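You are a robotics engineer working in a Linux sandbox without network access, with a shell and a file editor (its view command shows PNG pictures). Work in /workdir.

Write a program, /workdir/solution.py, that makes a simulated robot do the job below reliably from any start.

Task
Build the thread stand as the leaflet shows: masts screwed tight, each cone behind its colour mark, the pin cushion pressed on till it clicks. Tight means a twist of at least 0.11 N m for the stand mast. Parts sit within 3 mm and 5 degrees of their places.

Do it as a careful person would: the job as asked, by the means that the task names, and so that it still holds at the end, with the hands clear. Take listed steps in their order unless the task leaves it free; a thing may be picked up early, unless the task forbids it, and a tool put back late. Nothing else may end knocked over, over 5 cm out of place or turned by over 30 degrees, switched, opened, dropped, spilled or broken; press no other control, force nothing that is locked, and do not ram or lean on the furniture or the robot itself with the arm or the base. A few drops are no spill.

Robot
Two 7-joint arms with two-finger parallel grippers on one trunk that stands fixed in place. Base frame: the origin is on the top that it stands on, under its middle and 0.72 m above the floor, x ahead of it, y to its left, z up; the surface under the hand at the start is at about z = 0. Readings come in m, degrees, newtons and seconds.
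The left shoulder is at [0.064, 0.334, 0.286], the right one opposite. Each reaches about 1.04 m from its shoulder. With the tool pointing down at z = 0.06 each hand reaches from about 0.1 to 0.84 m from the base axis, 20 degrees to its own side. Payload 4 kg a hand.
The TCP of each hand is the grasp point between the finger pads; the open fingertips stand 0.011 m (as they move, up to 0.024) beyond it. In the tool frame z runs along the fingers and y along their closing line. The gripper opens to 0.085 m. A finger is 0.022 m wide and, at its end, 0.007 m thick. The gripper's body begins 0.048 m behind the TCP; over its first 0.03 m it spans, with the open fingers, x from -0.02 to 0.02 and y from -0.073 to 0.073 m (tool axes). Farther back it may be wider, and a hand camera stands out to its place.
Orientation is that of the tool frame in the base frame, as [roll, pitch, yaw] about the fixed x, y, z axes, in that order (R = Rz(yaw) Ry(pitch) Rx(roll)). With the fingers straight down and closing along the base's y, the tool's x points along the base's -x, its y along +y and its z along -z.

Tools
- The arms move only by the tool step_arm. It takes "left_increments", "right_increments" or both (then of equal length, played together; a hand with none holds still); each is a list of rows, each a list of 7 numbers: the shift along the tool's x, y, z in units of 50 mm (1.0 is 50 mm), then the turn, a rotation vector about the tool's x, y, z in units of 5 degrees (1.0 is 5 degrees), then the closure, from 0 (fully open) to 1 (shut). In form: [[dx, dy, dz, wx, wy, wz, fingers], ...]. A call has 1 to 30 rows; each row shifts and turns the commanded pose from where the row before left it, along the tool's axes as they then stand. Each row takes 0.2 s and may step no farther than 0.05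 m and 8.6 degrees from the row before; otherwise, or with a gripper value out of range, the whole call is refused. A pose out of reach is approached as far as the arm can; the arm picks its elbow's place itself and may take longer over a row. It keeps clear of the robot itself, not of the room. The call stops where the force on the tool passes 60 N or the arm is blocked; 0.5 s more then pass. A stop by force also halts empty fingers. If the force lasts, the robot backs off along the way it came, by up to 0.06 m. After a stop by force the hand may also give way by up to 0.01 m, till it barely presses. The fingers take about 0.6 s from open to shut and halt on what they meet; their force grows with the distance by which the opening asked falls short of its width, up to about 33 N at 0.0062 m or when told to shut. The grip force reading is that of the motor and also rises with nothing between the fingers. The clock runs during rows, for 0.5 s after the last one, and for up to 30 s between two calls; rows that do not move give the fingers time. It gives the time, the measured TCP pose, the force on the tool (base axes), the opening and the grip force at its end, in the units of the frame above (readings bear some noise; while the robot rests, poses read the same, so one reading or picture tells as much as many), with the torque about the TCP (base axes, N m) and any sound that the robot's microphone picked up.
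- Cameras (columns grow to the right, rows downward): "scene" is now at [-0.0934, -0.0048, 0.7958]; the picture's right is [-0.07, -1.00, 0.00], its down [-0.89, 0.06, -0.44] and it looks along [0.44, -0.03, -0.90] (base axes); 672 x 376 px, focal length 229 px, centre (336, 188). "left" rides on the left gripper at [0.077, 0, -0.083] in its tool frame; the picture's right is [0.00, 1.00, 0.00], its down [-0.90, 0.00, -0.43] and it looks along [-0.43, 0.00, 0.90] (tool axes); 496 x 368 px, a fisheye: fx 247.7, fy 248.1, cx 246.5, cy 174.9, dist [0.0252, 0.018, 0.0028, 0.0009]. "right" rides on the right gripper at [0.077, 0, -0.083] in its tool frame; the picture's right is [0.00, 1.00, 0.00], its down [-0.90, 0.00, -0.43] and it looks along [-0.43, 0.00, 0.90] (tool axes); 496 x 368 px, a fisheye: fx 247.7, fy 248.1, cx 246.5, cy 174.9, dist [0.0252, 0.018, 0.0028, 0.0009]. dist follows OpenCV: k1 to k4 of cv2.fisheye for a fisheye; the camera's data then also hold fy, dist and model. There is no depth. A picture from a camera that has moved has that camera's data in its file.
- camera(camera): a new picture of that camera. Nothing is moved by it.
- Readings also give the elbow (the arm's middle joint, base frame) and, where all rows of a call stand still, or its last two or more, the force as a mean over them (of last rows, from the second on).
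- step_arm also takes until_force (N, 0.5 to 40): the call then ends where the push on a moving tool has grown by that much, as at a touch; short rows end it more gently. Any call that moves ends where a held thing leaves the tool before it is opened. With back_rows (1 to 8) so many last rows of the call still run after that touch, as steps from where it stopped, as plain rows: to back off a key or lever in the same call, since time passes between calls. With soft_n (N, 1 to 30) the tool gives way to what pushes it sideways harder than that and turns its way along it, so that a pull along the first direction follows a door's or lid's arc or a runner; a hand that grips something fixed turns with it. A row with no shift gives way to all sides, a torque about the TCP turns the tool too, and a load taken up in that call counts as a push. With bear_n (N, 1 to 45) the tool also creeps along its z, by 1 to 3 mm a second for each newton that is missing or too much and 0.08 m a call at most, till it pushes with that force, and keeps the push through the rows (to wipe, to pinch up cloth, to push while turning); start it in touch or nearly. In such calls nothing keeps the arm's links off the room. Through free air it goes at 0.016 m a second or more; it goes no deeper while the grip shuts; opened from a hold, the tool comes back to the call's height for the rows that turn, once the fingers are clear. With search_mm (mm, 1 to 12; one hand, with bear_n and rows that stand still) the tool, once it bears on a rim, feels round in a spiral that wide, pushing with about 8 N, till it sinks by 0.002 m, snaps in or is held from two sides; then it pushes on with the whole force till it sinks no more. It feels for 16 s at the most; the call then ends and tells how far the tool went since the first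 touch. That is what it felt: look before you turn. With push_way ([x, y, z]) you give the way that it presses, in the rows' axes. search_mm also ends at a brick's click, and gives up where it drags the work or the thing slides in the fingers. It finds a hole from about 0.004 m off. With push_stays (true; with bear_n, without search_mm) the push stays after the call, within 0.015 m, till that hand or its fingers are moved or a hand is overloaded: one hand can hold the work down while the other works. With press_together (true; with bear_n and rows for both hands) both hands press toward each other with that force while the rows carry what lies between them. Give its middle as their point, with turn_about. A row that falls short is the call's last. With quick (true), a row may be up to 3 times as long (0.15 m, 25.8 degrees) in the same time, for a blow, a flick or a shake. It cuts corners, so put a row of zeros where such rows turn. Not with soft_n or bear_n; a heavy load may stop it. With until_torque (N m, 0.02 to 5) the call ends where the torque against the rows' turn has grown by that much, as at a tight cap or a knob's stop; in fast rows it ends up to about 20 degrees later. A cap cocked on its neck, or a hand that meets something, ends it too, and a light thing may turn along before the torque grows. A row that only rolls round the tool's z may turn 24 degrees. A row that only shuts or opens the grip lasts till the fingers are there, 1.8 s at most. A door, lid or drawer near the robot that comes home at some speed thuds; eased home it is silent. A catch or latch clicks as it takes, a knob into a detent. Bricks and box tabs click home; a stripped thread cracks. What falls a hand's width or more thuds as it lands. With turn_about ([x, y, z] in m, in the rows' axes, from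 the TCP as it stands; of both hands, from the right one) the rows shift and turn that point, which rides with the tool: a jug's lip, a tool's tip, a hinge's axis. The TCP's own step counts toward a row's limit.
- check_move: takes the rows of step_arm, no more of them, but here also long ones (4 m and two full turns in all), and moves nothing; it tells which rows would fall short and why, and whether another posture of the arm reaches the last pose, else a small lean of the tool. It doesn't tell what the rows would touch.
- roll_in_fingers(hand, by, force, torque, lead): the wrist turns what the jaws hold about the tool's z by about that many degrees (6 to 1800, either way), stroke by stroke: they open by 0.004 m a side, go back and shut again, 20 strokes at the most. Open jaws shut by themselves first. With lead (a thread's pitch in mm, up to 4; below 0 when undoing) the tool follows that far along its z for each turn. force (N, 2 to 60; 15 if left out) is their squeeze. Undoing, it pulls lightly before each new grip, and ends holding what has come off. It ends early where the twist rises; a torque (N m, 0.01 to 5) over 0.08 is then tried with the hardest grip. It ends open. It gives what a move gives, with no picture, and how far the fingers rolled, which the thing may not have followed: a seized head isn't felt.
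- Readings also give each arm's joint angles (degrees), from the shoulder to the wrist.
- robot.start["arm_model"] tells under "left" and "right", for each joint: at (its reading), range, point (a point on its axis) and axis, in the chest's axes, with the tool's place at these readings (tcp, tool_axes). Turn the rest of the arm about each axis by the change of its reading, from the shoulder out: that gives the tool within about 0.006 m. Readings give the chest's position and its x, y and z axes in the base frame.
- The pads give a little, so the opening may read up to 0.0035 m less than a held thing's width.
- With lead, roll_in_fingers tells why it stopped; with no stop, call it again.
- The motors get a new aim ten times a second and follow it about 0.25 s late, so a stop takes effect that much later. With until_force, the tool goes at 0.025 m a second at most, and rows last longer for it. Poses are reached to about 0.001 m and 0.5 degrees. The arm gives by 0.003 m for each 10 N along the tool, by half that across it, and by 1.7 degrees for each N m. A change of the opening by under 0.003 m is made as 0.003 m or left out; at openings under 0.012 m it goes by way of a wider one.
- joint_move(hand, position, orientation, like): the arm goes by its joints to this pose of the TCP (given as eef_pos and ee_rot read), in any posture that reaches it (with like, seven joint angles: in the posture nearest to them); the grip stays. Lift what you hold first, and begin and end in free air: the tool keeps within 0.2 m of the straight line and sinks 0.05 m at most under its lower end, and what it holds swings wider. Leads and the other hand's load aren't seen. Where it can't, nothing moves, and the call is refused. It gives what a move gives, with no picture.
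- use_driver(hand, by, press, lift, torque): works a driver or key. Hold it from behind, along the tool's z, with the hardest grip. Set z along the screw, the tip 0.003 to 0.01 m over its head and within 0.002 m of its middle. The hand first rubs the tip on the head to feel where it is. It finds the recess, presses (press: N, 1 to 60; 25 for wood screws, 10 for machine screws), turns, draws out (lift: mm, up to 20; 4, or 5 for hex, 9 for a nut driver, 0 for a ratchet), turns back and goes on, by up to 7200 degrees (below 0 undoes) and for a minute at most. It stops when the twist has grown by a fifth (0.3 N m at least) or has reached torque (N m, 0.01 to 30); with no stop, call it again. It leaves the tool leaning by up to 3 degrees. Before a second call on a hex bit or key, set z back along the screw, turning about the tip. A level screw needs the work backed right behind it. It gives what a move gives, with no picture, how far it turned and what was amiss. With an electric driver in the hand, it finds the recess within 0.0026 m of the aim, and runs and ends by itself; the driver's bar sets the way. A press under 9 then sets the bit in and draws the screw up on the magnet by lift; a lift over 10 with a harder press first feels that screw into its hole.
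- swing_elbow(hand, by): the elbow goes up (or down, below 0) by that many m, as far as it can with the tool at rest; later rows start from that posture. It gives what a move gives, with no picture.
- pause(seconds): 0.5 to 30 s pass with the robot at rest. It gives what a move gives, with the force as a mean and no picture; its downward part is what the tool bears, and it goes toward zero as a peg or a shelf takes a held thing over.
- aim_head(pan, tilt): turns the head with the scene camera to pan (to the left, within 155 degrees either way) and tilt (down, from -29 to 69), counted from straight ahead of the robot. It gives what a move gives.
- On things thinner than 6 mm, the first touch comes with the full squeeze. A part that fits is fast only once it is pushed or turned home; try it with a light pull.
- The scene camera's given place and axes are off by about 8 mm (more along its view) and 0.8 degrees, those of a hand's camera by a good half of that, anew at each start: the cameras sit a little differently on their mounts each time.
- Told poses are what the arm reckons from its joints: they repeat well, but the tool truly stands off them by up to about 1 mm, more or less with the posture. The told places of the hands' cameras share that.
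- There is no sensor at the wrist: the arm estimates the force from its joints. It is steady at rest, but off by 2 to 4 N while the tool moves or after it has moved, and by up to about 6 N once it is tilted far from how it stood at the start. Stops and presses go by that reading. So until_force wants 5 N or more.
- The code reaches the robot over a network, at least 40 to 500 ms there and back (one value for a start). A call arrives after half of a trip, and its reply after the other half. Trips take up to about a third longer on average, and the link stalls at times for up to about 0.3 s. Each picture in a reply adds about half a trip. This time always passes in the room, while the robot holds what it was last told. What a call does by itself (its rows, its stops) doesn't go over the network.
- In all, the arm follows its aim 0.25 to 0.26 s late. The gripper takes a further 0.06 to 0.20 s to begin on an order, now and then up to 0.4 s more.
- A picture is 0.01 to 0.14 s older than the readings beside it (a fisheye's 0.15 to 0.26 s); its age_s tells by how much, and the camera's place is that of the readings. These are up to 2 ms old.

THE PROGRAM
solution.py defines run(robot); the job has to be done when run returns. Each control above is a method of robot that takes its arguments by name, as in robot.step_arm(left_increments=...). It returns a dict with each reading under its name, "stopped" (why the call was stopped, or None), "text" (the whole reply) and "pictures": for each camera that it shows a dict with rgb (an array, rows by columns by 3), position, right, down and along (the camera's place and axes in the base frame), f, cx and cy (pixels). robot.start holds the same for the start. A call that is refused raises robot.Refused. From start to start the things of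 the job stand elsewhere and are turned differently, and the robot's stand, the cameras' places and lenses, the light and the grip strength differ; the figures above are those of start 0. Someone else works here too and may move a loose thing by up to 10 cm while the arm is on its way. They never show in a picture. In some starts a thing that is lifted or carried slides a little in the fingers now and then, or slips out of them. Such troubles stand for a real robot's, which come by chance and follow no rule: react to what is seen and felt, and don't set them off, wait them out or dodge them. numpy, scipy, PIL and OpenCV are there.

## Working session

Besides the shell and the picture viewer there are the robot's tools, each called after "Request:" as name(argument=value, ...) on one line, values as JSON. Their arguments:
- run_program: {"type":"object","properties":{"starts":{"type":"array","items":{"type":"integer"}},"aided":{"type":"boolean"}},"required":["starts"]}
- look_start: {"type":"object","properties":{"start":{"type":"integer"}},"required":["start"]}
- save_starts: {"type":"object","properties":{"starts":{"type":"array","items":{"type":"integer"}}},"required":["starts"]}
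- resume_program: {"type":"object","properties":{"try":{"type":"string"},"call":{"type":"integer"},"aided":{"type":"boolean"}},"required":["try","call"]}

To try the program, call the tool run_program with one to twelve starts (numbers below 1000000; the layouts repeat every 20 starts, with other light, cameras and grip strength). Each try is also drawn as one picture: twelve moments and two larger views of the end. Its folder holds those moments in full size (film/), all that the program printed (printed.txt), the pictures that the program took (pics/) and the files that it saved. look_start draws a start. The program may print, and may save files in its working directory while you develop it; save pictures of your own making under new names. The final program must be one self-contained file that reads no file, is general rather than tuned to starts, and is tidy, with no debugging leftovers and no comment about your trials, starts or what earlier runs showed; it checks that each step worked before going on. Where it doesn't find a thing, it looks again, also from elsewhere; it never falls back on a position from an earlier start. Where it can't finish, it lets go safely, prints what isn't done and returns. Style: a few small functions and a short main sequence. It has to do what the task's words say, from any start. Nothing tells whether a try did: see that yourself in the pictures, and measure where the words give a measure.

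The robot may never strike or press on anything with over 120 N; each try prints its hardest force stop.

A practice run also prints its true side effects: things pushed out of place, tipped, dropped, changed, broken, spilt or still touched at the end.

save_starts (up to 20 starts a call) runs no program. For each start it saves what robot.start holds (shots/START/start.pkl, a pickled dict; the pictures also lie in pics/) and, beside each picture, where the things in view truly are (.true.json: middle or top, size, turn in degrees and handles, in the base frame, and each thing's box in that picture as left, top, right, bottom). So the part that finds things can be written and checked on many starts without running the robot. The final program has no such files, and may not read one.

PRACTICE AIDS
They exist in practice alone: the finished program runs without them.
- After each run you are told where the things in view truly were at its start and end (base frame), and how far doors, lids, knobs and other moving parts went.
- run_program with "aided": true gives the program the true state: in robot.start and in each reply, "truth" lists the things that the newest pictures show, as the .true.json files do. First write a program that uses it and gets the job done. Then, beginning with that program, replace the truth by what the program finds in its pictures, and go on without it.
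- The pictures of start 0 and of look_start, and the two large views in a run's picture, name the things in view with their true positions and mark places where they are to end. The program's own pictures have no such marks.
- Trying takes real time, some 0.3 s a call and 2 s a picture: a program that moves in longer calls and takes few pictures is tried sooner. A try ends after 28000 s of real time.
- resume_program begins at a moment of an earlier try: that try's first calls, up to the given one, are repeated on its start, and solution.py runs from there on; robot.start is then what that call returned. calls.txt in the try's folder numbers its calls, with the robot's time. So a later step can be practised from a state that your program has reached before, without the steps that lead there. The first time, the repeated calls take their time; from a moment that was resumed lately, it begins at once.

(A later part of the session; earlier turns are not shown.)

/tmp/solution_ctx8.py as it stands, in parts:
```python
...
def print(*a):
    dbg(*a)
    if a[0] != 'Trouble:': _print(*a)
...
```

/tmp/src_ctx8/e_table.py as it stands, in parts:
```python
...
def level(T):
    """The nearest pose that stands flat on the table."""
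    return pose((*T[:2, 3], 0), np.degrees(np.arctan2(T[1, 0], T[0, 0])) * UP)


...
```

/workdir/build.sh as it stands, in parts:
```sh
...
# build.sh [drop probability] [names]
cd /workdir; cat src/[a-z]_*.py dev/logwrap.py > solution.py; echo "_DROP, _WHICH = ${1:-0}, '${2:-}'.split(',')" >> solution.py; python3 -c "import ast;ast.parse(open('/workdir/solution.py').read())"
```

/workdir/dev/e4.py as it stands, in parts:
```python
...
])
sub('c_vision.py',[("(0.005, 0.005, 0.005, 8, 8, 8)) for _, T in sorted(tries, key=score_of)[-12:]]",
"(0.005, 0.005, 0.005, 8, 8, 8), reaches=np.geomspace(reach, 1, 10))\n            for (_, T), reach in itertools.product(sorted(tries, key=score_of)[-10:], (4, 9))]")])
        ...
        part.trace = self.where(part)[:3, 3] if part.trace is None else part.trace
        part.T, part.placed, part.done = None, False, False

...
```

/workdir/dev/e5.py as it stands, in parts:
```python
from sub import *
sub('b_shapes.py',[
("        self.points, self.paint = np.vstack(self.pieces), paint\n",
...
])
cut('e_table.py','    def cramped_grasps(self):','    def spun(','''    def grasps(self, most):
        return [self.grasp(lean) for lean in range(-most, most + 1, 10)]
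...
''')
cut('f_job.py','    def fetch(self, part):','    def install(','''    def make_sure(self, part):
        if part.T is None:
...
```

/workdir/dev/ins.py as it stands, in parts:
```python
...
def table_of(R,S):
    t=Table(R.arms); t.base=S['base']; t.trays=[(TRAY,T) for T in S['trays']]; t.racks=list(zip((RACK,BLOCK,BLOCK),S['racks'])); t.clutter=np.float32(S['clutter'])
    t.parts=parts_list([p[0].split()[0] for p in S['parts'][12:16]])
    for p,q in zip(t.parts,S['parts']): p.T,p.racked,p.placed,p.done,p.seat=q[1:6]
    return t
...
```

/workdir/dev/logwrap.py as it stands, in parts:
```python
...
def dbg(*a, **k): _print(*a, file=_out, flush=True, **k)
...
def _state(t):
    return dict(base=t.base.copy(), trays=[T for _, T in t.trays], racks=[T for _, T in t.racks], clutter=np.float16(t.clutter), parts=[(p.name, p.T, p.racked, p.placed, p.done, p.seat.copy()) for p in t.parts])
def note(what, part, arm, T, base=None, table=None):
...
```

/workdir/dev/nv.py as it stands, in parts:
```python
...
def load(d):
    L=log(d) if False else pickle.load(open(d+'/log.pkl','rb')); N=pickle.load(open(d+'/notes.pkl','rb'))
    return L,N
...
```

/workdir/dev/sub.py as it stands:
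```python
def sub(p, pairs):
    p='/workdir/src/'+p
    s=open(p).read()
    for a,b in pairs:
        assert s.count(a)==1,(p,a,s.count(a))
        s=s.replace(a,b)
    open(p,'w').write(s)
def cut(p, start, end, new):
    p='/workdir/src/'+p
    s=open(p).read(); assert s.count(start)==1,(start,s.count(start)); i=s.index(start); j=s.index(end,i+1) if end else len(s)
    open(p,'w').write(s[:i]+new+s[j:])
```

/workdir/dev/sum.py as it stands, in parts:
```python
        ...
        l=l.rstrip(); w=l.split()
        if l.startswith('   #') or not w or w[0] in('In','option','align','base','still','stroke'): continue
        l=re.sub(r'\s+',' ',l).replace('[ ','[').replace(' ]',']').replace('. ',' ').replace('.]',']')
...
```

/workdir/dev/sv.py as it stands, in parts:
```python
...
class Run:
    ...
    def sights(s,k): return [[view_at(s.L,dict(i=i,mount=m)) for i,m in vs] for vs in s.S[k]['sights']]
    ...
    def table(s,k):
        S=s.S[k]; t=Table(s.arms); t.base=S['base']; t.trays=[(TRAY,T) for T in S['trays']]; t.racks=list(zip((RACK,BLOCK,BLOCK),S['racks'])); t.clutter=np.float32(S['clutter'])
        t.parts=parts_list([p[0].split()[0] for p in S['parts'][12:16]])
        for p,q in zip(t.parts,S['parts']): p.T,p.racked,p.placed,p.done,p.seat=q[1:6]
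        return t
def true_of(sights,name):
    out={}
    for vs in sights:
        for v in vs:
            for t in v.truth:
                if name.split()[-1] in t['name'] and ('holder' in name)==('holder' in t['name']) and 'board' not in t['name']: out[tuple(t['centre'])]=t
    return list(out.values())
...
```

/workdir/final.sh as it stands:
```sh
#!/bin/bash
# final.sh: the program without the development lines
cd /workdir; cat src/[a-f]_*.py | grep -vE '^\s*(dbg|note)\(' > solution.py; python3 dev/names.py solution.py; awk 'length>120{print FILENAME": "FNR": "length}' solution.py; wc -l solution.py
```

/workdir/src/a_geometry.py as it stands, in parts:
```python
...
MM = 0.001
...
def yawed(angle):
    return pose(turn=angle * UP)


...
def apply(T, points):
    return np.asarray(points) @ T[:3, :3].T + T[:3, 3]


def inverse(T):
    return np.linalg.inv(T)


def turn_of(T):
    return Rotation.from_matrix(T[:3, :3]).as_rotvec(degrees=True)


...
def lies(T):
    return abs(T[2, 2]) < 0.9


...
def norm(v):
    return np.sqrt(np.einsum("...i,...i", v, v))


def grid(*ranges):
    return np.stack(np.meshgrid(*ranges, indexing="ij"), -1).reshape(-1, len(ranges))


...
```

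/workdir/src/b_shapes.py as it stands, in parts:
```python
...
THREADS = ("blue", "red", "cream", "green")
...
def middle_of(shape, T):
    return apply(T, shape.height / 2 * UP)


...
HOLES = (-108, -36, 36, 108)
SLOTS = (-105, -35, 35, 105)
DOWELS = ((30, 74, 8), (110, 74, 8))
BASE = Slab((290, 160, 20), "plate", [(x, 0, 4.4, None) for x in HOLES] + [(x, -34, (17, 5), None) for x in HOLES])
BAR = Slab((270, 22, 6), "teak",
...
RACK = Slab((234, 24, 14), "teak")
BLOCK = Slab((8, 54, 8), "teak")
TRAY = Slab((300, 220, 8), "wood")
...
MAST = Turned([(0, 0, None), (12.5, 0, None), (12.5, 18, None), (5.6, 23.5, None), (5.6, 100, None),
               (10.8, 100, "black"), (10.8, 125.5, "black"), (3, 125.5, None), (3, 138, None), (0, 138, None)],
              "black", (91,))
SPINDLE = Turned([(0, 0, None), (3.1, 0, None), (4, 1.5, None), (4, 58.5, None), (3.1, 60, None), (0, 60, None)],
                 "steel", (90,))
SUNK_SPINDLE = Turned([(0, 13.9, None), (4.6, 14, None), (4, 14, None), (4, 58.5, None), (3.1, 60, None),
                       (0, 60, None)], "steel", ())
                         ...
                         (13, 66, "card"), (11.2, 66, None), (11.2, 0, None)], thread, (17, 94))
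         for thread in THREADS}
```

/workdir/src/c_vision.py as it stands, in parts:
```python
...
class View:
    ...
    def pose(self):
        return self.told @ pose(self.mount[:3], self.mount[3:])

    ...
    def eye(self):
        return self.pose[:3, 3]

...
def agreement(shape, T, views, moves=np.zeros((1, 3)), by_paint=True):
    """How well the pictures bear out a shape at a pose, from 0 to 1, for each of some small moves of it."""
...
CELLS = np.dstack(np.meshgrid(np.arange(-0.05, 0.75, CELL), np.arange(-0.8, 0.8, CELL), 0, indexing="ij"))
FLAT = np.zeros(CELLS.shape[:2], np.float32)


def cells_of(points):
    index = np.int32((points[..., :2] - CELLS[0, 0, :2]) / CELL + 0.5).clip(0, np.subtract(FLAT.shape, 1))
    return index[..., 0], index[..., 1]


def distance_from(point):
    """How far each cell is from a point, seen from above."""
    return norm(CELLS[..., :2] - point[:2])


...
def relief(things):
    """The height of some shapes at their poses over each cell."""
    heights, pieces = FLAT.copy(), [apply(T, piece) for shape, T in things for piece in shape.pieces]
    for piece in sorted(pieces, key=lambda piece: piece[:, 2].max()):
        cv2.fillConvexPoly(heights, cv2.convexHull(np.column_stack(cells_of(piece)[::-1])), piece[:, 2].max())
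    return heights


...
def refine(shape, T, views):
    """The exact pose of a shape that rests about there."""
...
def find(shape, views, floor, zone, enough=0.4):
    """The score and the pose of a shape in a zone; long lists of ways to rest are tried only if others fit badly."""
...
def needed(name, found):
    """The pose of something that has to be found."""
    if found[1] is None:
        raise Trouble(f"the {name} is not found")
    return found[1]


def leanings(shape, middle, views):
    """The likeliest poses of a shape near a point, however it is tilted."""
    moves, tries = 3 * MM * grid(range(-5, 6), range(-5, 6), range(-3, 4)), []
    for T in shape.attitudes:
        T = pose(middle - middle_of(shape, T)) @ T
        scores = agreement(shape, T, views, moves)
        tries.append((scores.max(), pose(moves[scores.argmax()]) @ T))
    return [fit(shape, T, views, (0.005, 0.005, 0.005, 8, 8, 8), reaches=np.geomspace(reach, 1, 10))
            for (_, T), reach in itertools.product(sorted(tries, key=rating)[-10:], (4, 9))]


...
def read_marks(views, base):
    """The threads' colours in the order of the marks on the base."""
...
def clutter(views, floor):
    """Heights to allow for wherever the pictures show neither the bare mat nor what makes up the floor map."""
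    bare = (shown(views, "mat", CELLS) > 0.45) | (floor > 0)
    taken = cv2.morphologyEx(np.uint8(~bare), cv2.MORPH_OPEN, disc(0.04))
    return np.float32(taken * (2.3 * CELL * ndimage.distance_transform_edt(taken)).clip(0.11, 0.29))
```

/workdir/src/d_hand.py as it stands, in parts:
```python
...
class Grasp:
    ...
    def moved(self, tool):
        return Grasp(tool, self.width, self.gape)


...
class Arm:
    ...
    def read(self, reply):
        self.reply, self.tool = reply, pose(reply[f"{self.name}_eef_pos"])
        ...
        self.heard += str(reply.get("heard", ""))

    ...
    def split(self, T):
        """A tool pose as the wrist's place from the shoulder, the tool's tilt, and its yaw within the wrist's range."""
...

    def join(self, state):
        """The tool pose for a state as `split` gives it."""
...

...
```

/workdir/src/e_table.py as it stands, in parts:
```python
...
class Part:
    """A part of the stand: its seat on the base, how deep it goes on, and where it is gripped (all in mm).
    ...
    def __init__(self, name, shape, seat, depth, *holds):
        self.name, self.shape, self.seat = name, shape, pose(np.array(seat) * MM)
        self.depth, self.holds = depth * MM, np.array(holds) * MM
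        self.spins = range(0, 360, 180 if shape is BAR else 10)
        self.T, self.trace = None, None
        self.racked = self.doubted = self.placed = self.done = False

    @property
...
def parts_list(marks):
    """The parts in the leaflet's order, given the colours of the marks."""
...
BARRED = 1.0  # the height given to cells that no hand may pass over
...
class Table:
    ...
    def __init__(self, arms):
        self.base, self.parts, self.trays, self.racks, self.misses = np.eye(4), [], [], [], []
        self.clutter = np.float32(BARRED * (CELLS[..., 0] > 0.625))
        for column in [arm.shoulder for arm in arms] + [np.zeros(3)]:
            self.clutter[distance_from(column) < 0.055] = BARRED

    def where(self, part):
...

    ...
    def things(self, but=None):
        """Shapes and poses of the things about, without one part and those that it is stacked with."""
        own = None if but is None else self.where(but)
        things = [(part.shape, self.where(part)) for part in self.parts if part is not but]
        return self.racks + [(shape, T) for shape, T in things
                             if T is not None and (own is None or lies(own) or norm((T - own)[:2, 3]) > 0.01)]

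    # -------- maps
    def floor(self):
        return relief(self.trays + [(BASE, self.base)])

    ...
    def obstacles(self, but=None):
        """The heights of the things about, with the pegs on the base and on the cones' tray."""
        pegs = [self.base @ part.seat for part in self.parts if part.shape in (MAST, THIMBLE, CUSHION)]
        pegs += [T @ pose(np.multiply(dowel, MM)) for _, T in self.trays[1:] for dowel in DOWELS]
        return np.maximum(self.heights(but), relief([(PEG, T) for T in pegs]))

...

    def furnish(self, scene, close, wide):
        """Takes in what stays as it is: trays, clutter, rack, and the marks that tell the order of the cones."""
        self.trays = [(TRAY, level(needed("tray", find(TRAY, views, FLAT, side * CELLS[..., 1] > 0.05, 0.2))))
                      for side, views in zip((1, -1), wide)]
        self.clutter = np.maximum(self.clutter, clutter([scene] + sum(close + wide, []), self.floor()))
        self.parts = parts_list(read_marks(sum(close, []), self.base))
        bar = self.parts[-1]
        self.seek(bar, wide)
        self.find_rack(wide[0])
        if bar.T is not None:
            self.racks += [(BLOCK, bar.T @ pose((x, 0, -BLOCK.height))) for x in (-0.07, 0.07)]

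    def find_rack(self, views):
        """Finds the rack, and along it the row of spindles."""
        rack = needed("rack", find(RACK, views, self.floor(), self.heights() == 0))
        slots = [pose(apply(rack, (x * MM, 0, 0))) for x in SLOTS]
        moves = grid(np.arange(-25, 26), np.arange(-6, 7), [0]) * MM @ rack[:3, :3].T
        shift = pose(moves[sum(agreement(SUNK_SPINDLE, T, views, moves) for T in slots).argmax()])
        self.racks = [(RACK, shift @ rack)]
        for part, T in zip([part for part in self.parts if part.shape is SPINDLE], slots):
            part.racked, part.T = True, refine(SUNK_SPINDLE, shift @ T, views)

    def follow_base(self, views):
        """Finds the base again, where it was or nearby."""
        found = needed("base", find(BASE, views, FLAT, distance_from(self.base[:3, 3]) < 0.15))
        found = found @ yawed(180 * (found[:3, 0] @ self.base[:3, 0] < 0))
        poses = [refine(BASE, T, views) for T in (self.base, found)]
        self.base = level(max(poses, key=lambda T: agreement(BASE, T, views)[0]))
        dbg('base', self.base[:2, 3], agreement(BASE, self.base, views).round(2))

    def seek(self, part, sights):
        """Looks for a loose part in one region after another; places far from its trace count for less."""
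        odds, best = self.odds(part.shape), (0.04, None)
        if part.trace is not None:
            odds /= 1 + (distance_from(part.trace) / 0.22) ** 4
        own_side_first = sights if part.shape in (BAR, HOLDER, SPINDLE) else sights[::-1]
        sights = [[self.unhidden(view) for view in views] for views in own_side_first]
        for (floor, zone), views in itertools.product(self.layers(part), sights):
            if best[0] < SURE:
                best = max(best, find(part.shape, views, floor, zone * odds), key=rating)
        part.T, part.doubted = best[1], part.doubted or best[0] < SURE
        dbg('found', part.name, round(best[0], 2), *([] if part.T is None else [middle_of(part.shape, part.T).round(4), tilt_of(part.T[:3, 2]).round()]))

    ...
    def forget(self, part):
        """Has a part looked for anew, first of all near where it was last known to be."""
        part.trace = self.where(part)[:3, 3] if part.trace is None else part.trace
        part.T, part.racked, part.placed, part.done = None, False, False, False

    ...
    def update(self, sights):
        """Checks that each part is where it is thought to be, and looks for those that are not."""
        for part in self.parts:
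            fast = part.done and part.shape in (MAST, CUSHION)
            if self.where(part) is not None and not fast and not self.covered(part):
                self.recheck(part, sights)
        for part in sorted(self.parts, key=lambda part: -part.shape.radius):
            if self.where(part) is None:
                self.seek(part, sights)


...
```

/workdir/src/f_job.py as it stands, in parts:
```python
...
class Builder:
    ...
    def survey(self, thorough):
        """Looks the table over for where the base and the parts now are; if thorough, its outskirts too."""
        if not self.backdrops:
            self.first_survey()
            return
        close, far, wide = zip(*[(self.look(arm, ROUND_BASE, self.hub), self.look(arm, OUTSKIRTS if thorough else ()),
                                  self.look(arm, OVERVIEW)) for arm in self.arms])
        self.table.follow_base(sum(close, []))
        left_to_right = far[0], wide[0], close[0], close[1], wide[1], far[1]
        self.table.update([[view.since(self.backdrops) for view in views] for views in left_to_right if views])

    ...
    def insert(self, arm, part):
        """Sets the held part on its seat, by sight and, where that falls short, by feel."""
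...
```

```bash
cd /workdir; python3 - <<'E'
import glob,json,re,cv2,numpy as np
fs=sorted(glob.glob('/workdir/runs/024_start65/pics/*.png'),key=lambda f:int(re.findall(r'(\d+)_',f)[-1]))
print([f.split('/')[-1][:-4] for f in fs[22:52]])
want=[f for f in fs if 150<int(re.findall(r'(\d+)_',f)[-1])<240][:8]
old=[f for f in fs if 'left' in f][5:9]
ims=[]
for f in old+want:
    im=cv2.resize(cv2.imread(f),(372,276)); cv2.putText(im,f.split('/')[-1],(4,14),0,0.5,(0,255,255)); ims.append(im)
cv2.imwrite('/tmp/s.png',np.vstack([np.hstack(ims[i:i+4]) for i in range(0,12,4)]))
E
```

```text
['056_right', '059_right', '066_right', '073_right', '076_right', '081_right', '085_right', '145_right', '148_right', '155_right', '157_right', '162_right', '166_right', '220_right', '226_left', '233_left', '235_left', '238_left', '240_left', '242_left', '244_left', '246_left', '248_left', '250_left', '252_left', '257_right', '259_right', '261_right', '263_right', '265_right']
```

View /tmp/s.png

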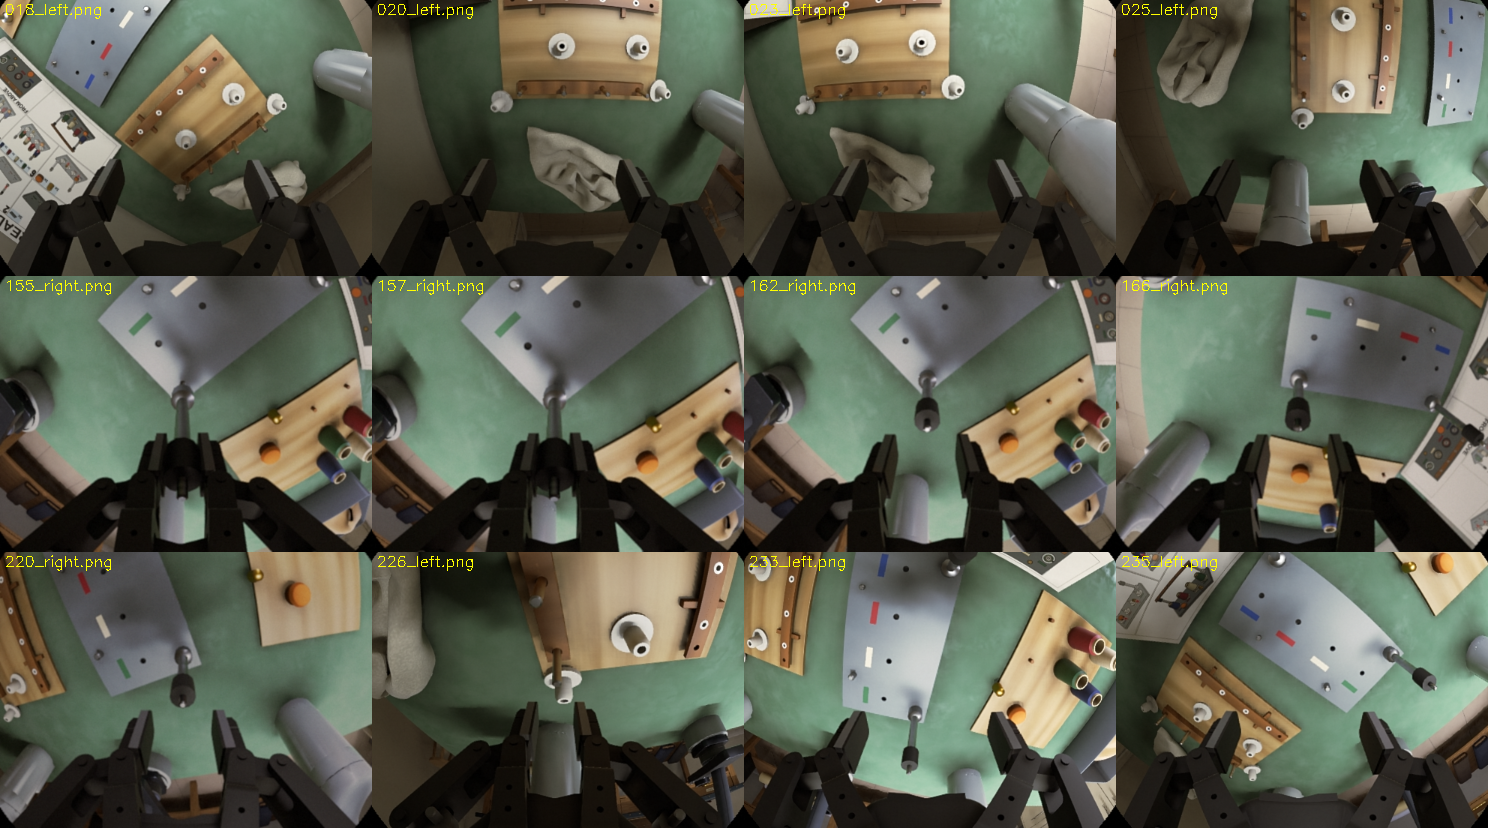

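```bash
cd /workdir/dev; export OMP_NUM_THREADS=1; cat nv.py | head -40; cat > t28.py <<'E'
from sv import *
import os
for d in sys.argv[1:]:
    if not os.path.exists('/workdir/runs/%s/surveys.pkl'%d): continue
    R=Run(d); S=R.S[0]; tr=S['trays']; t0=R.L[0][2]['truth']
    loc=lambda T,p: (apply(inverse(T),p)*1000).round(1)
    sp=np.array([x['centre'] for x in t0 if x['name']=='spindle']); bar=[x['centre'] for x in t0 if 'guide' in x['name']]
    ma=[x['centre'] for x in t0 if 'mast' in x['name']]
    a=loc(tr[0],sp); a=a[a[:,0].argsort()]
    print(d[-11:],'x',a[:,0],'y',a[:,1],'bar',loc(tr[0],bar[0])[:2] if bar else '', 'mast',loc(tr[1],ma[0])[:2] if ma else '','yaw',[round(float(turn_of(T)[2]),1) for T in tr])
E
python3 t28.py $(ls ../runs | grep -E "^01[3-9]|^02[0-3]") 2>&1 | cut -c1-170
```

```text
"""nv.py RUN what name [size scale cols max] : overlays of notes"""
import sys; from v import *
def shape_of(n):
    return {'mast':MAST,'spindle':SPINDLE,'cone holder':HOLDER,'thimble':THIMBLE,'pin cushion':CUSHION,'guide bar':BAR}.get(n) or CONES[n.split()[0]]
def load(d):
    L=log(d) if False else pickle.load(open(d+'/log.pkl','rb')); N=pickle.load(open(d+'/notes.pkl','rb'))
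    return L,N
def view_at(L,n):
    i=n['i']
    while L[i][0]!='camera': i-=1
    h=L[i][1]['camera']; p=dict(L[i][2]['pictures'][h]); p['rgb']=cv2.imdecode(p['rgb'],1)
    j=i
    while isinstance(L[j][2],str) or 'left_eef_pos' not in L[j][2]: j-=1
    v=View(p,n['mount'].copy()); v.tool=toolpose(L[j][2],h); v.opening=L[j][2][h+'_opening']
    w=v.behind([apply(v.tool,b) for b in fingers(v.opening)]); w.truth=L[i][2].get('truth',[]); w.i=i
    return w
if __name__=='__main__':
    a=sys.argv; size,scale,cols,mx=[int(x) for x in (a[4:]+['100','3','4','8'][len(a[4:]):])]
    ims=[]
    for d in a[1].split(','):
        L,N=load('/workdir/runs/'+d)
        for n in N:
            if n['what'] in a[2].split(',') and any(x in n['name'] for x in a[3].split(',')):
                v=view_at(L,n); s=shape_of(n['name']); c=apply(n['T'],s.height/2*UP)
                im=overlay(v,[(s,n['T'])],scale,c,size); cv2.putText(im,'%d %s'%(v.i,n['what']),(3,12),0,0.4,(0,255,255)); ims.append(im)
    tile(ims[:mx],cols)
017_start1 x [-104.1  -34.1   35.9  105.9] y [85.3 85.4 85.5 85.6] bar [  1.2 -72.6] mast [109.9  75.6] yaw [-0.1, -2.3]
017_start2 x [-105.1  -35.1   34.9  104.9] y [84.1 84.7 84.3 83.9] bar [ -0.7 -74. ] mast [109.6  75.5] yaw [-0.5, -3.9]
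017_start20 x [-106.7  -36.7   33.3  103.3] y [85.9 85.6 85.3 85.1] bar [ -2.4 -72.5] mast [110.8  74.8] yaw [0.2, 0.0]
017_start3 x [-104.1  -34.1   35.9  105.9] y [84.7 84.8 84.8 84.9] bar [  1.  -73.2] mast [109.1  75.9] yaw [-0.1, -0.2]
017_start5 x [-104.2  -34.2   35.8  105.8] y [85.  85.  84.9 84.9] bar [  0.7 -73.1] mast [110.8  73.9] yaw [0.0, -0.0]
017_start6 x [-104.6  -34.6   35.4  105.4] y [85.5 85.4 85.4 85.3] bar [  0.2 -72.6] mast [110.8  73.9] yaw [0.1, 0.0]
018_start7 x [-104.4  -34.4   35.6  105.6] y [84.9 85.1 85.3 85.5] bar [  1.  -72.8] mast [109.5  74.2] yaw [-0.1, -0.0]
018_start8 x [-104.4  -34.4   35.6  105.6] y [85.4 85.2 85.1 85. ] bar [  0.4 -72.8] mast [110.8  76.6] yaw [0.1, -0.1]
019_start12 x [-104.9  -34.9   35.1  105.1] y [84.8 85.  85.1 85.2] bar [  0.4 -73. ] mast [108.3  75.8] yaw [-0.1, -0.0]
019_start9 x [-105.5  -35.5   34.5  104.5] y [84.8 84.8 84.9 85. ] bar [ -0.3 -73.1] mast [110.3  75.8] yaw [-0.1, 0.0]
020_start13 x [-106.   -36.    34.1  104.1] y [84.  84.9 84.8 84.7] bar [ -0.3 -73.8] mast [110.2  74.1] yaw [-2.4, 0.0]
020_start14 x [-104.8  -34.7   35.4  105.5] y [84.8 85.  84.2 84.3] bar [ -0.5 -73.6] mast [110.1  75.6] yaw [-2.6, 0.1]
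021_start15 x [-103.8  -33.8   36.2  106.2] y [86.  85.8 85.5 85.2] bar [  0.6 -72.4] mast [109.8  74.7] yaw [0.2, -0.0]
021_start16 x [-106.2  -36.2   33.8  103.8] y [84.7 85.2 85.7 86.1] bar [ -0.1 -72.6] mast [109.   74.5] yaw [-0.4, 0.3]
022_start18 x [-104.2  -34.2   35.8  105.8] y [86.6 86.4 86.2 86. ] bar [  0.4 -71.7] mast [110.2  75.3] yaw [0.2, -2.1]
022_start19 x [-104.9  -34.9   35.1  105.1] y [84.6 85.4 85.2 85. ] bar [ -0.1 -73.2] mast [110.5  74. ] yaw [-0.6, 0.2]
023_start40 x [-104.8  -34.8   35.2  105.2] y [86.2 86.1 85.9 85.8] bar [ -0. -72.] mast [109.7  74.3] yaw [0.1, 0.1]
023_start43 x [-104.9  -34.9   35.1  105.1] y [84.6 84.6 84.7 84.8] bar [  0.2 -73.3] mast [108.4  75.6] yaw [-0.1, -0.3]
023_start44 x [-105.  -35.   35.  105.] y [83.9 84.1 84.2 84.3] bar [  0.3 -73.9] mast [110.1  75.2] yaw [-0.1, 0.2]
023_start50 x [-104.4  -34.4   35.6  105.6] y [84.7 84.5 84.4 84.3] bar [  0.3 -73.5] mast [111.1  75.5] yaw [0.1, 0.2]
023_start51 x [-104.8  -34.8   35.2  105.2] y [84.6 84.6 84.7 84.7] bar [  0.3 -73.4] mast [110.9  74.4] yaw [-0.0, 0.2]
023_start53 x [-104.8  -34.8   35.3  105.3] y [85.5 86.1 85.8 85.4] bar [  0.2 -72.7] mast [111.4  74.4] yaw [-2.2, -0.0]
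```

```bash
cd /workdir; python3 - <<'E'
import pickle,numpy as np
for d,name in(('023_start43','thread stand base'),('018_start8','cone board'),('017_start6','cone board')):
    L=pickle.load(open('runs/%s/log.pkl'%d,'rb')); last=None
    for i,(n,k,r) in enumerate(L):
        if isinstance(r,dict) and r.get('truth'):
            for x in r['truth']:
                if x['name']==name:
                    c=np.array(x['centre'][:2])
                    if last is None or np.linalg.norm(c-last)>0.0015: print(d,i,n,c,x.get('turn',x.get('turned'))); last=c
E
python3 dev/sum.py 023_start43 | cut -c1-200
```

```text
023_start43 0 start [ 0.258 -0.092] None
023_start43 149 step_arm [ 0.257 -0.09 ] None
023_start43 173 step_arm [ 0.255 -0.09 ] None
023_start43 179 step_arm [ 0.258 -0.085] None
023_start43 182 step_arm [ 0.256 -0.091] None
018_start8 266 step_arm [ 0.325 -0.32 ] None
018_start8 1935 camera [ 0.33  -0.316] None
017_start6 136 camera [ 0.325 -0.32 ] None
017_start6 203 camera [ 0.322 -0.318] None
##### 023_start43
 cal.74 cal.71 .52 .43 .42 .35 .38 .49 .44 .43 .44 .56 .44 .4 .58
mast: <r0 0> S.56 I1 C.59 screw r120 C.41 C.56
mast: <r-10 1> S.57 I2 C.57 screw l120 C.58 C.62
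spindle: <l-20 3> S.47 I-2 C.65
spindle: <l-10 1> S.48 I0 C.44
spindle: <l-10 1> S.49 I0 C.63
spindle: <l-20 3> S.58 I1 C.63
holder: <l-20 2> S.06[12,13,0] **the cone holder is not where it was seen** F:hold .39[341,185,24]
holder: N.31[342,184,24|0,0] <l-20 3> S.57 I42 I45 G45 I1 C.54
holder: <l-20 3> S.64 I0 C.49
holder: <l0 1> S.66 I1 C.53
holder: <l-20 3> S.67 I0 C.58
thimble: <r-10 3> S.81 I-1 C.75
pin cushion: <r-10 3> S.74 I8 I0 C.66 C.73
blue cone: <r-10 2> S.72 I0 C.62
red cone: <r-10 2> S.66 I0 C.66
cream cone: <r-10 0> S.57 I-1 C.61
green cone: <r-10 2> S.66 I0 C.7
guide bar: <l-10 0> S.72 I0 C.76 **The thread stand is built.**
```

```bash
cd /workdir; export OMP_NUM_THREADS=1; cp -r src /tmp/src_run024; python3 - <<'E'
import sys; sys.path.insert(0,'dev')
from sub import *
sub('b_shapes.py',[
("""SLOTS = (-105, -35, 35, 105)
DOWELS = ((30, 74, 8), (110, 74, 8))
""",""),
("""         for thread in THREADS}
""","""         for thread in THREADS}

# What is fixed to the trays, in their own frames: the left one has the spindles' rack and the guide bar's blocks,
# the right one has the dowels that the masts stand on.
FITTINGS = [(RACK, pose((0, 0.085, TRAY.height)))] + [(BLOCK, pose((x, -0.073, TRAY.height))) for x in (-0.07, 0.07)]
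SLOTS = [pose((x, 0.085, TRAY.height)) for x in (-0.105, -0.035, 0.035, 0.105)]
DOWELS = [pose((x, 0.075, TRAY.height)) for x in (0.03, 0.11)]
""")])
sub('c_vision.py',[
("""def leanings(shape, middle, views):""",'''def find_tray(views, side, shape, places):
    """The pose of the tray on one side; which way round it stands is told by the shapes at these places on it."""
    T = level(needed("tray", find(TRAY, views, FLAT, side * CELLS[..., 1] > 0.05, 0.2)))
    moves = 1.5 * MM * grid((-1, 0, 1), (-1, 0, 1), [0])
    scores = [sum(agreement(shape, way @ place, views, moves).max() for place in places) for way in (T, T @ yawed(180))]
    return T @ yawed(180 * (scores[1] > scores[0] + 0.2))


def find_again(name, slab, T, views):
    """The pose of a slab that stood at this pose, and may have been pushed some way."""
    found = needed(name, find(slab, views, FLAT, distance_from(T[:3, 3]) < 0.15, 1))
    found = found @ yawed(180 * (found[:3, 0] @ T[:3, 0] < 0))
    return level(max((refine(slab, start, views) for start in (T, found)), key=lambda T: agreement(slab, T, views)[0]))


def leanings(shape, middle, views):''')])
sub('e_table.py',[
("self.base, self.parts, self.trays, self.racks, self.misses = np.eye(4), [], [], [], []","self.base, self.parts, self.trays, self.misses = np.eye(4), [], [], []"),
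("""        return self.racks + [(shape, T) for shape, T in things
                             if T is not None and (own is None or lies(own) or norm((T - own)[:2, 3]) > 0.01)]
""","""        things = [(shape, T) for shape, T in things
                  if T is not None and (own is None or lies(own) or norm((T - own)[:2, 3]) > 0.01)]
        return [(shape, tray @ place) for tray in self.trays[:1] for shape, place in FITTINGS] + things
"""),
("relief(self.trays + [(BASE, self.base)])","relief([(TRAY, tray) for tray in self.trays] + [(BASE, self.base)])"),
("pegs += [T @ pose(np.multiply(dowel, MM)) for _, T in self.trays[1:] for dowel in DOWELS]","pegs += [tray @ dowel for tray in self.trays[1:] for dowel in DOWELS]"),
("""        for part in sorted(self.parts, key=lambda part: -part.shape.radius):
""","""        for part in self.parts:
            if part.shape is SPINDLE and self.where(part) is None:
                self.seek_racked(part, sights)
        for part in sorted(self.parts, key=lambda part: -part.shape.radius):
"""),
])
cut('e_table.py','    def furnish(self','    def seek(self','''    def furnish(self, scene, close, wide):
        """Takes in the trays, the clutter, and the marks that tell the order of the cones."""
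        self.trays = [find_tray(wide[0], 1, SUNK_SPINDLE, SLOTS), find_tray(wide[1], -1, MAST, DOWELS)]
        self.clutter = np.maximum(self.clutter, clutter([scene] + sum(close + wide, []), self.floor()))
        self.parts = parts_list(read_marks(sum(close, []), self.base))

    def refurnish(self, close, wide):
        """Finds the base and the trays again."""
        self.base = find_again("base", BASE, self.base, sum(close, []))
        dbg('base', self.base[:2, 3], agreement(BASE, self.base, sum(close, [])).round(2))
        for side, (was, views) in enumerate(zip(self.trays, wide)):
            now = find_again("tray", TRAY, was, views)
            dbg('base tray', side, ((now - was)[:2, 3] / MM).round(1), turn_of(now).round(1)[2], agreement(TRAY, now, views).round(2))
            if norm(apply(now - was, TRAY.points)).max() > 3 * MM:
                self.carry(was, now)
                self.trays[side] = now
        self.clutter[(self.floor() > 0) & (self.clutter < BARRED)] = 0

    def carry(self, was, now):
        """Takes the loose parts along that stood on a tray which has been moved."""
        self.misses, ground = [], relief([(TRAY, was)])
        for part in self.parts:
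            if part.T is not None and not part.placed and ground[cells_of(middle_of(part.shape, part.T))]:
                part.T = now @ inverse(was) @ part.T

    def seek_racked(self, part, sights):
        """Looks for a spindle in those slots of the rack that no other is known to fill."""
        moves, odds = 1.5 * MM * grid((-1, 0, 1), (-1, 0, 1), [0]), self.odds(SPINDLE)
        for slot in [self.trays[0] @ slot for slot in SLOTS]:
            if not any(other.racked and norm((other.T - slot)[:2, 3]) < 0.02 for other in self.parts):
                facing = [self.facing(views, part, slot) for views in sights]
                score, views = max(((agreement(SUNK_SPINDLE, slot, views, moves).max(), views) for views in facing),
                                   key=rating)
                dbg('   slot', round(score, 2), slot[:2, 3].round(3))
                if score * odds[cells_of(slot[:3, 3])] > 0.25:
                    part.T, part.racked = refine(SUNK_SPINDLE, slot, views), True
                    return

''')
sub('f_job.py',[("        self.table.follow_base(sum(close, []))\n","        self.table.refurnish(close, wide)\n"),
("Looks the table over for where the base and the parts now are; if thorough","Looks the table over for where the base, the trays and the parts now are; if thorough")])
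s=open('dev/logwrap.py').read().replace("trays=[T for _, T in t.trays], racks=[T for _, T in t.racks]","trays=list(t.trays), racks=[]"); open('dev/logwrap.py','w').write(s)
for f in('dev/sv.py','dev/ins.py'):
    s=open(f).read().replace("t.trays=[(TRAY,T) for T in S['trays']]","t.trays=list(S['trays'])"); open(f,'w').write(s)
s=open('dev/sum.py').read().replace("('In','option'","('In','slot','option'"); open('dev/sum.py','w').write(s)
E
./final.sh; cat dev/v.py | head -20; cat > dev/t29.py <<'E'
"""slot scores and tray refinding on logged surveys"""
from sv import *
import time
for d in sys.argv[1:]:
    R=Run(d)
    for k in range(min(len(R.S),5)):
        t=R.table(k); S=R.sights(k); out=[]
        for slot in [t.trays[0]@s for s in SLOTS]:
            occ=any(norm(np.array(x['centre'])-slot[:3,3]-(0,0,0.03))<0.008 for x in true_of(S,'spindle'))
            p=Part('spindle',SPINDLE,(0,0,0),14,(8,33)); own=[q for q in t.parts if q.racked and norm((q.T-slot)[:2,3])<0.02]
            sc=max(agreement(SUNK_SPINDLE,slot,t.facing(vs,own[0] if own else p,slot),1.5*MM*grid((-1,0,1),(-1,0,1),[0])).max() for vs in S)
            out.append(('F' if occ else 'e')+'%.2f'%sc)
        extra=''
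        if k<2:
            wide=S if k==0 else [S[0],S[3]] if len(S)==4 else [S[1],S[4]]
            t0=time.time(); rng=np.random.default_rng(k)
            for T,vs in zip(t.trays,wide):
                a=rng.uniform(0,6.3); was=pose((0.1*np.cos(a),0.1*np.sin(a),0))@T@yawed(rng.uniform(-25,25))
                now=find_again('tray',TRAY,was,vs); extra+=' err %.1f (%.2f)'%(norm(apply(now-T,TRAY.points)).max()*1000,agreement(TRAY,now,vs)[0])
            if k==0:
                for side,vs,sh,pl,T in zip((1,-1),wide,(SUNK_SPINDLE,MAST),(SLOTS,DOWELS),t.trays):
                    extra+=' %s'%np.round([sum(agreement(sh,w@q,vs,1.5*MM*grid((-1,0,1),(-1,0,1),[0])).max() for q in pl) for w in (T,T@yawed(180))],2)
            extra+=' %.0fs'%(time.time()-t0)
        print(d[-11:],k,' '.join(out),extra,flush=True)
E
cd dev; (timeout 560 python3 t29.py 023_start40 023_start43 023_start44 023_start50 020_start13 019_start12 > /tmp/a.txt 2>&1 & timeout 560 python3 t29.py 023_start51 019_start9 020_start14 021_start15 021_start16 022_start19 017_start2 > /tmp/b.txt 2>&1; wait); cat /tmp/a.txt /tmp/b.txt
```

```text
unused ['run']
never read ['run']
1649 solution.py
import sys, glob, time
sys.path.insert(0, '/workdir/dev')
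from data import *
exec(''.join(open(f).read() for f in sorted(glob.glob('/workdir/src/[a-e]_*.py'))))
def dbg(*a): print(*a)
np.set_printoptions(precision=2, suppress=True, linewidth=220)
def toolpose(r, h): 
    T = np.eye(4); T[:3, :3] = Rotation.from_euler('xyz', r[h + '_ee_rot'], degrees=True).as_matrix(); T[:3, 3] = r[h + '_eef_pos']; return T
def overlay(view, items, scale=3, centre=None, size=120):
    im = cv2.resize(np.ascontiguousarray(view.picture['rgb'][:, :, ::-1]), None, fx=scale, fy=scale, interpolation=cv2.INTER_CUBIC)
    m = cv2.resize(view.open, None, fx=scale, fy=scale) < 0.5; im[m, 0] = np.minimum(im[m, 0].astype(int) + 60, 255)
    for shape, T in items:
        _, uv, _, n, spots, _ = sight(view, shape, T)
        for u, d in zip((uv + 0.5) * scale - 0.5, n):
            t = np.array([d[1], -d[0]]) * 1.5
            cv2.line(im, tuple(np.int32((u - t) * 16)), tuple(np.int32((u + t) * 16)), (255, 0, 255), 1, cv2.LINE_AA, 4)
    if centre is not None:
        u = (view.project(centre) + 0.5) * scale; im = cv2.getRectSubPix(im, (size * scale, size * scale), tuple(map(float, np.round(u))))
    return im[::-1, ::-1].copy() if 'dist' in view.picture else im
def tile(ims, cols, out='/tmp/s.png'):
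023_start40 0 F0.40 F0.55 F0.53 F0.49  err 0.0 (0.45) err 0.0 (0.53) [2.07 0.06] [0.8 0. ] 6s
023_start40 1 e0.14 F0.56 F0.52 F0.37  err 1.2 (0.45) err 0.3 (0.56) 5s
023_start40 2 e0.16 F0.56 F0.50 F0.39 
023_start40 3 e0.18 F0.55 F0.53 F0.41 
023_start40 4 e0.15 e0.27 e0.25 e0.29 
023_start43 0 F0.40 F0.52 F0.51 F0.49  err 0.1 (0.45) err 0.1 (0.51) [2.01 0.02] [0.83 0.  ] 6s
023_start43 1 e0.07 e0.20 e0.29 e0.18  err 0.1 (0.48) err 0.2 (0.56) 5s
023_start43 2 e0.08 e0.20 e0.29 e0.19 
023_start44 0 F0.55 F0.65 F0.60 F0.44  err 0.2 (0.46) err 0.1 (0.48) [2.3  0.08] [0.74 0.  ] 5s
023_start44 1 e0.21 e0.20 e0.24 e0.22  err 0.3 (0.51) err 0.2 (0.53) 5s
023_start44 2 e0.24 e0.19 e0.26 e0.23 
023_start50 0 F0.48 F0.62 F0.54 F0.42  err 0.1 (0.43) err 0.0 (0.48) [2.14 0.06] [0.88 0.  ] 5s
023_start50 1 e0.09 e0.18 e0.28 e0.20  err 0.1 (0.53) err 0.1 (0.56) 5s
023_start50 2 e0.10 e0.18 e0.29 e0.21 
023_start50 3 e0.10 e0.18 e0.28 e0.19 
020_start13 0 F0.34 F0.58 F0.53 F0.44  err 0.1 (0.46) err 0.1 (0.50) [1.99 0.01] [0.8 0. ] 6s
020_start13 1 F0.38 F0.60 F0.53 F0.45  err 0.2 (0.46) err 0.1 (0.53) 5s
020_start13 2 F0.37 F0.58 F0.54 F0.42 
020_start13 3 F0.38 F0.59 F0.55 F0.43 
020_start13 4 F0.36 F0.58 F0.55 F0.46 
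019_start12 0 F0.31 F0.40 F0.44 F0.32  err 0.0 (0.42) err 0.1 (0.45) [1.47 0.14] [0.87 0.  ] 6s
019_start12 1 e0.11 F0.40 F0.42 F0.34  err 0.1 (0.43) err 0.1 (0.51) 6s
019_start12 2 e0.09 e0.21 F0.39 F0.36 
019_start12 3 e0.12 e0.22 F0.43 F0.38 
019_start12 4 e0.13 e0.22 F0.43 F0.35 
023_start51 0 F0.48 F0.62 F0.56 F0.45  err 0.0 (0.44) err 0.1 (0.49) [2.18 0.01] [0.86 0.  ] 6s
023_start51 1 e0.09 e0.22 e0.23 e0.21  err 0.1 (0.57) err 0.4 (0.57) 5s
023_start51 2 e0.07 e0.21 e0.23 e0.22 
019_start9 0 F0.55 F0.59 F0.48 F0.27  err 0.1 (0.42) err 0.1 (0.43) [1.95 0.04] [0.87 0.  ] 6s
019_start9 1 e0.11 F0.59 F0.49 F0.39  err 0.2 (0.43) err 0.2 (0.49) 5s
019_start9 2 e0.12 e0.25 F0.49 F0.37 
019_start9 3 e0.12 e0.26 e0.22 F0.39 
019_start9 4 e0.12 e0.25 e0.21 F0.40 
020_start14 0 F0.51 F0.59 F0.48 F0.31  err 0.1 (0.48) err 0.1 (0.51) [1.9  0.07] [0.87 0.  ] 5s
020_start14 1 e0.21 e0.21 e0.27 e0.22  err 0.4 (0.53) err 0.1 (0.55) 5s
020_start14 2 e0.24 e0.20 e0.27 e0.24 
020_start14 3 e0.23 e0.20 e0.29 e0.23 
020_start14 4 e0.26 e0.19 e0.26 e0.21 
021_start15 0 F0.28 F0.50 F0.41 F0.38  err 0.1 (0.39) err 0.1 (0.49) [1.71 0.  ] [0.82 0.  ] 6s
021_start15 1 F0.37 F0.49 F0.42 F0.32  err 0.2 (0.39) err 0.0 (0.50) 6s
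021_start15 2 F0.36 F0.51 F0.48 F0.37 
021_start15 3 e0.05 e0.22 e0.25 e0.19 
021_start15 4 e0.07 e0.22 e0.22 e0.18 
021_start16 0 F0.55 F0.65 F0.57 F0.52  err 0.1 (0.50) err 0.1 (0.56) [2.35 0.11] [0.88 0.  ] 5s
021_start16 1 F0.56 F0.68 F0.61 F0.51  err 0.3 (0.50) err 0.3 (0.59) 5s
021_start16 2 F0.56 F0.65 F0.59 F0.49 
021_start16 3 e0.09 e0.20 e0.20 e0.29 
021_start16 4 e0.10 e0.19 e0.22 e0.31 
022_start19 0 F0.29 F0.49 F0.47 F0.35  err 0.3 (0.43) err 0.1 (0.50) [1.67 0.05] [0.83 0.  ] 5s
022_start19 1 e0.16 e0.22 e0.25 e0.20  err 0.3 (0.53) err 0.3 (0.53) 5s
022_start19 2 e0.21 e0.22 e0.26 e0.19 
022_start19 3 e0.25 e0.21 e0.28 e0.20 
022_start19 4 e0.23 e0.22 e0.25 e0.20 
017_start2 0 F0.54 F0.61 F0.53 F0.35  err 0.0 (0.48) err 0.0 (0.43) [2.07 0.23] [0.82 0.  ] 5s
017_start2 1 e0.16 e0.19 e0.27 e0.22  err 0.2 (0.56) err 0.3 (0.65) 4s
```

```bash
cd /workdir; export OMP_NUM_THREADS=1; python3 - <<'E'
import sys; sys.path.insert(0,'dev')
from sub import *
cut('e_table.py','    def seek_racked(self','    def seek(self','''    def seek_racked(self, part, slot, sights):
        """Looks for a spindle in its slot of the rack; if it is not there, it counts as loose from then on."""
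        moves, facing = 1.5 * MM * grid((-1, 0, 1), (-1, 0, 1), [0]), [self.facing(views, part, slot) for views in sights]
        score, views = max(((agreement(SUNK_SPINDLE, slot, views, moves).max(), views) for views in facing), key=rating)
        dbg('   slot', round(score, 2), slot[:2, 3].round(3))
        part.racked = score * self.odds(SPINDLE)[cells_of(slot[:3, 3])] > 0.17
        part.T = refine(SUNK_SPINDLE, slot, views) if part.racked else None

'''.replace("moves, facing = 1.5 * MM * grid((-1, 0, 1), (-1, 0, 1), [0]), [","facing = [").replace("views, moves)","views, NUDGES)"))
sub('e_table.py',[
("""        for part in self.parts:
            if part.shape is SPINDLE and self.where(part) is None:
                self.seek_racked(part, sights)
""","""        for part, slot in zip([part for part in self.parts if part.shape is SPINDLE], SLOTS):
            if part.racked and self.where(part) is None:
                self.seek_racked(part, self.trays[0] @ slot, sights)
"""),
("part.T, part.racked, part.placed, part.done = None, False, False, False","part.T, part.placed, part.done = None, False, False"),
("""        self.T, self.trace = None, None
        self.racked = self.doubted = self.placed = self.done = False
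""","""        self.T, self.trace, self.racked = None, None, shape is SPINDLE
        self.doubted = self.placed = self.done = False
"""),
])
sub('c_vision.py',[("""    moves = 1.5 * MM * grid((-1, 0, 1), (-1, 0, 1), [0])
    scores = [sum(agreement(shape, way @ place, views, moves).max() for place in places) for way in (T, T @ yawed(180))]
    return T @ yawed(180 * (scores[1] > scores[0] + 0.2))
""","""    straight, turned = (sum(agreement(shape, way @ place, views, NUDGES).max() for place in places)
                        for way in (T, T @ yawed(180)))
    return T @ yawed(180 * (turned > straight + 0.2))
"""),
("""FLAT = np.zeros(CELLS.shape[:2], np.float32)
""","""FLAT = np.zeros(CELLS.shape[:2], np.float32)
NUDGES = 1.5 * MM * grid((-1, 0, 1), (-1, 0, 1), [0])
""")])
E
./final.sh; grep -n "racked" solution.py; sed -n '/def carry/,/def seek(/p' solution.py
```

```text
unused ['run']
never read ['run']
solution.py: 1005: 121
1645 solution.py
836:        self.T, self.trace, self.racked = None, None, shape is SPINDLE
842:        return SUNK_SPINDLE if self.shape is SPINDLE and (self.racked or self.placed) else self.shape
1002:    def seek_racked(self, part, slot, sights):
1006:        part.racked = score * self.odds(SPINDLE)[cells_of(slot[:3, 3])] > 0.17
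1007:        part.T = refine(SUNK_SPINDLE, slot, views) if part.racked else None
1062:            if part.racked and self.where(part) is None:
1063:                self.seek_racked(part, self.trays[0] @ slot, sights)
1167:                  if not (other is self.part or other.T is None or other.placed or other.racked)]
1422:        part.T, part.racked = None, False
1463:        if lies(part.T) or (part.doubted and not part.racked):
    def carry(self, was, now):
        """Takes the loose parts along that stood on a tray which has been moved."""
        self.misses, ground = [], relief([(TRAY, was)])
        for part in self.parts:
            if part.T is not None and not part.placed and ground[cells_of(middle_of(part.shape, part.T))]:
                part.T = now @ inverse(was) @ part.T

    def seek_racked(self, part, slot, sights):
        """Looks for a spindle in its slot of the rack; if it is not there, it counts as loose from then on."""
        facing = [self.facing(views, part, slot) for views in sights]
        score, views = max(((agreement(SUNK_SPINDLE, slot, views, NUDGES).max(), views) for views in facing), key=rating)
        part.racked = score * self.odds(SPINDLE)[cells_of(slot[:3, 3])] > 0.17
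        part.T = refine(SUNK_SPINDLE, slot, views) if part.racked else None

    def seek(self, part, sights):
```

```bash
cd /workdir; python3 dev/sum.py $(ls runs | grep -E "^01[0-9]|^02[0-3]" | while read d; do [ -f runs/$d/dev.txt ] && echo $d; done) 2>/dev/null | awk '/^#####/{d=$2} /^(holder|spindle|mast|thimble|pin|guide|[a-z]+ cone)/{n[$1]++; if ($0 ~ /I-?[0-9]+ I/) {m[$1]++; print d, substr($0,1,150)}} END{for(k in n) print k, n[k], m[k]+0}'
```

```text
(no output)
```

```bash
cd /workdir; for d in $(ls runs | grep -E "^01[0-9]|^02[0-3]"); do python3 dev/sum.py $d 2>/dev/null; done > /tmp/all.txt; wc -l /tmp/all.txt; awk '/^#####/{d=$2} /^(holder|spindle|mast|thimble|pin|guide|[a-z]+ cone)/{n[$1]++; if ($0 ~ /I-?[0-9]+ I/) {m[$1]++; print d, substr($0,1,150)}} END{for(k in n) print k, n[k], m[k]+0}' /tmp/all.txt
```

```text
625 /tmp/all.txt
013_start4 spindle: S.67 I13 I12 G-1 C.48
017_start1 holder: <l-20 2> S.61 I49 I4 C.53
017_start2 mast: <r0 0> S.61 I7 I1 C.6 screw r120 C.47 C.56
017_start20 spindle: <l-10 1> S.56 I13 I0 C.5
017_start3 spindle: S.53[-2,-7,0] <r30 11> S.34[-3,6,0] I20 I19 G14 I14 G-4 C.38
018_start8 holder: N.26[288,232,24|0,0] <l-20 6> S.61 I8 I8 G6 C.31
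018_start8 blue cone: N.28[402,-171,18|-90,29] <r120 lie 60 w43+18> P-1 N.28[254,-257,27|-89,-30] <r-50 up 27 w38+18> P2 <r-10 1> S.73[-3,-3,0] I31 I31 G6 C.1 **
018_start8 guide bar: <l-30 10> S.64 I6 I6 G1 C.71 **The thread stand is built.**
019_start9 spindle: N.42[352,56,24|88,-18] <l40 up 20 w8+18> P-1 <r0 0> S.71 I16 I0 C.67
019_start9 holder: <l-30 7> S.56 I47 I1 C.56
020_start13 spindle: <l-10 1> S.68 I12 I14 G0 C.47
020_start14 holder: N.31[425,7,34|-111,-32] <r70 lie 33 w21+18> P0 N.42[418,90,17|0,0] <l-20 3> S.71 I46 I46 G45 I46 G46 **the cone holder does not go on its seat
020_start14 pin cushion: N.2[151,-42,19|0,0] <r-20 10> S.39 I12 I13 G4 C.0 **the pin cushion does not sit in its place** **GAVE UP pin cushion**
021_start15 pin cushion: <r-20 4> S.74 I8 I1 C.6! C.76
021_start16 spindle: <l-30 7> S.44 I14 I0 C.33
021_start16 spindle: <l-10 3> S.68 I12 I13 G-1 C.49
021_start16 pin cushion: <l-10 7> S.69 I8 I1 C.76! C.75
021_start16 blue cone: N.27[340,-95,19|-92,-18] <r50 lie 28 w38+18> P6 N.21[327,19,35|-5,-10] <r-10 2> S.51 I44 I43 G2 C.54
023_start43 holder: N.31[342,184,24|0,0] <l-20 3> S.57 I42 I45 G45 I1 C.54
023_start43 pin cushion: <r-10 3> S.74 I8 I0 C.66 C.73
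023_start44 cream cone: <r-10 1> S.54 I27 I1 C.59
023_start50 holder: <r-30 20> S.7 I46 I46 G46 I0 C.53
023_start51 spindle: <l-10 1> S.66 I13 I0 C.55
023_start51 pin cushion: N.53[227,-190,16|153,4] <r120 lie 50 w37+18> P1 N.45[207,-73,19|38,-71] <l40 lie 22 w37+18> P0 N.59[188,118,15|0,0] <l-10 2> S.71 I8 I1 C
023_start51 cream cone: <r-10 0> S.52 I24 I0 C.62
023_start53 spindle: <l-10 2> S.68 I14 I14 G0 C.48
023_start53 spindle: <l-10 4> S.67 I14 I0 C.49
mast: 95 1
guide 34 1
holder: 110 6
red 24 0
cream 20 2
pin 37 5
thimble: 44 0
spindle: 139 10
green 22 0
blue 27 2
```

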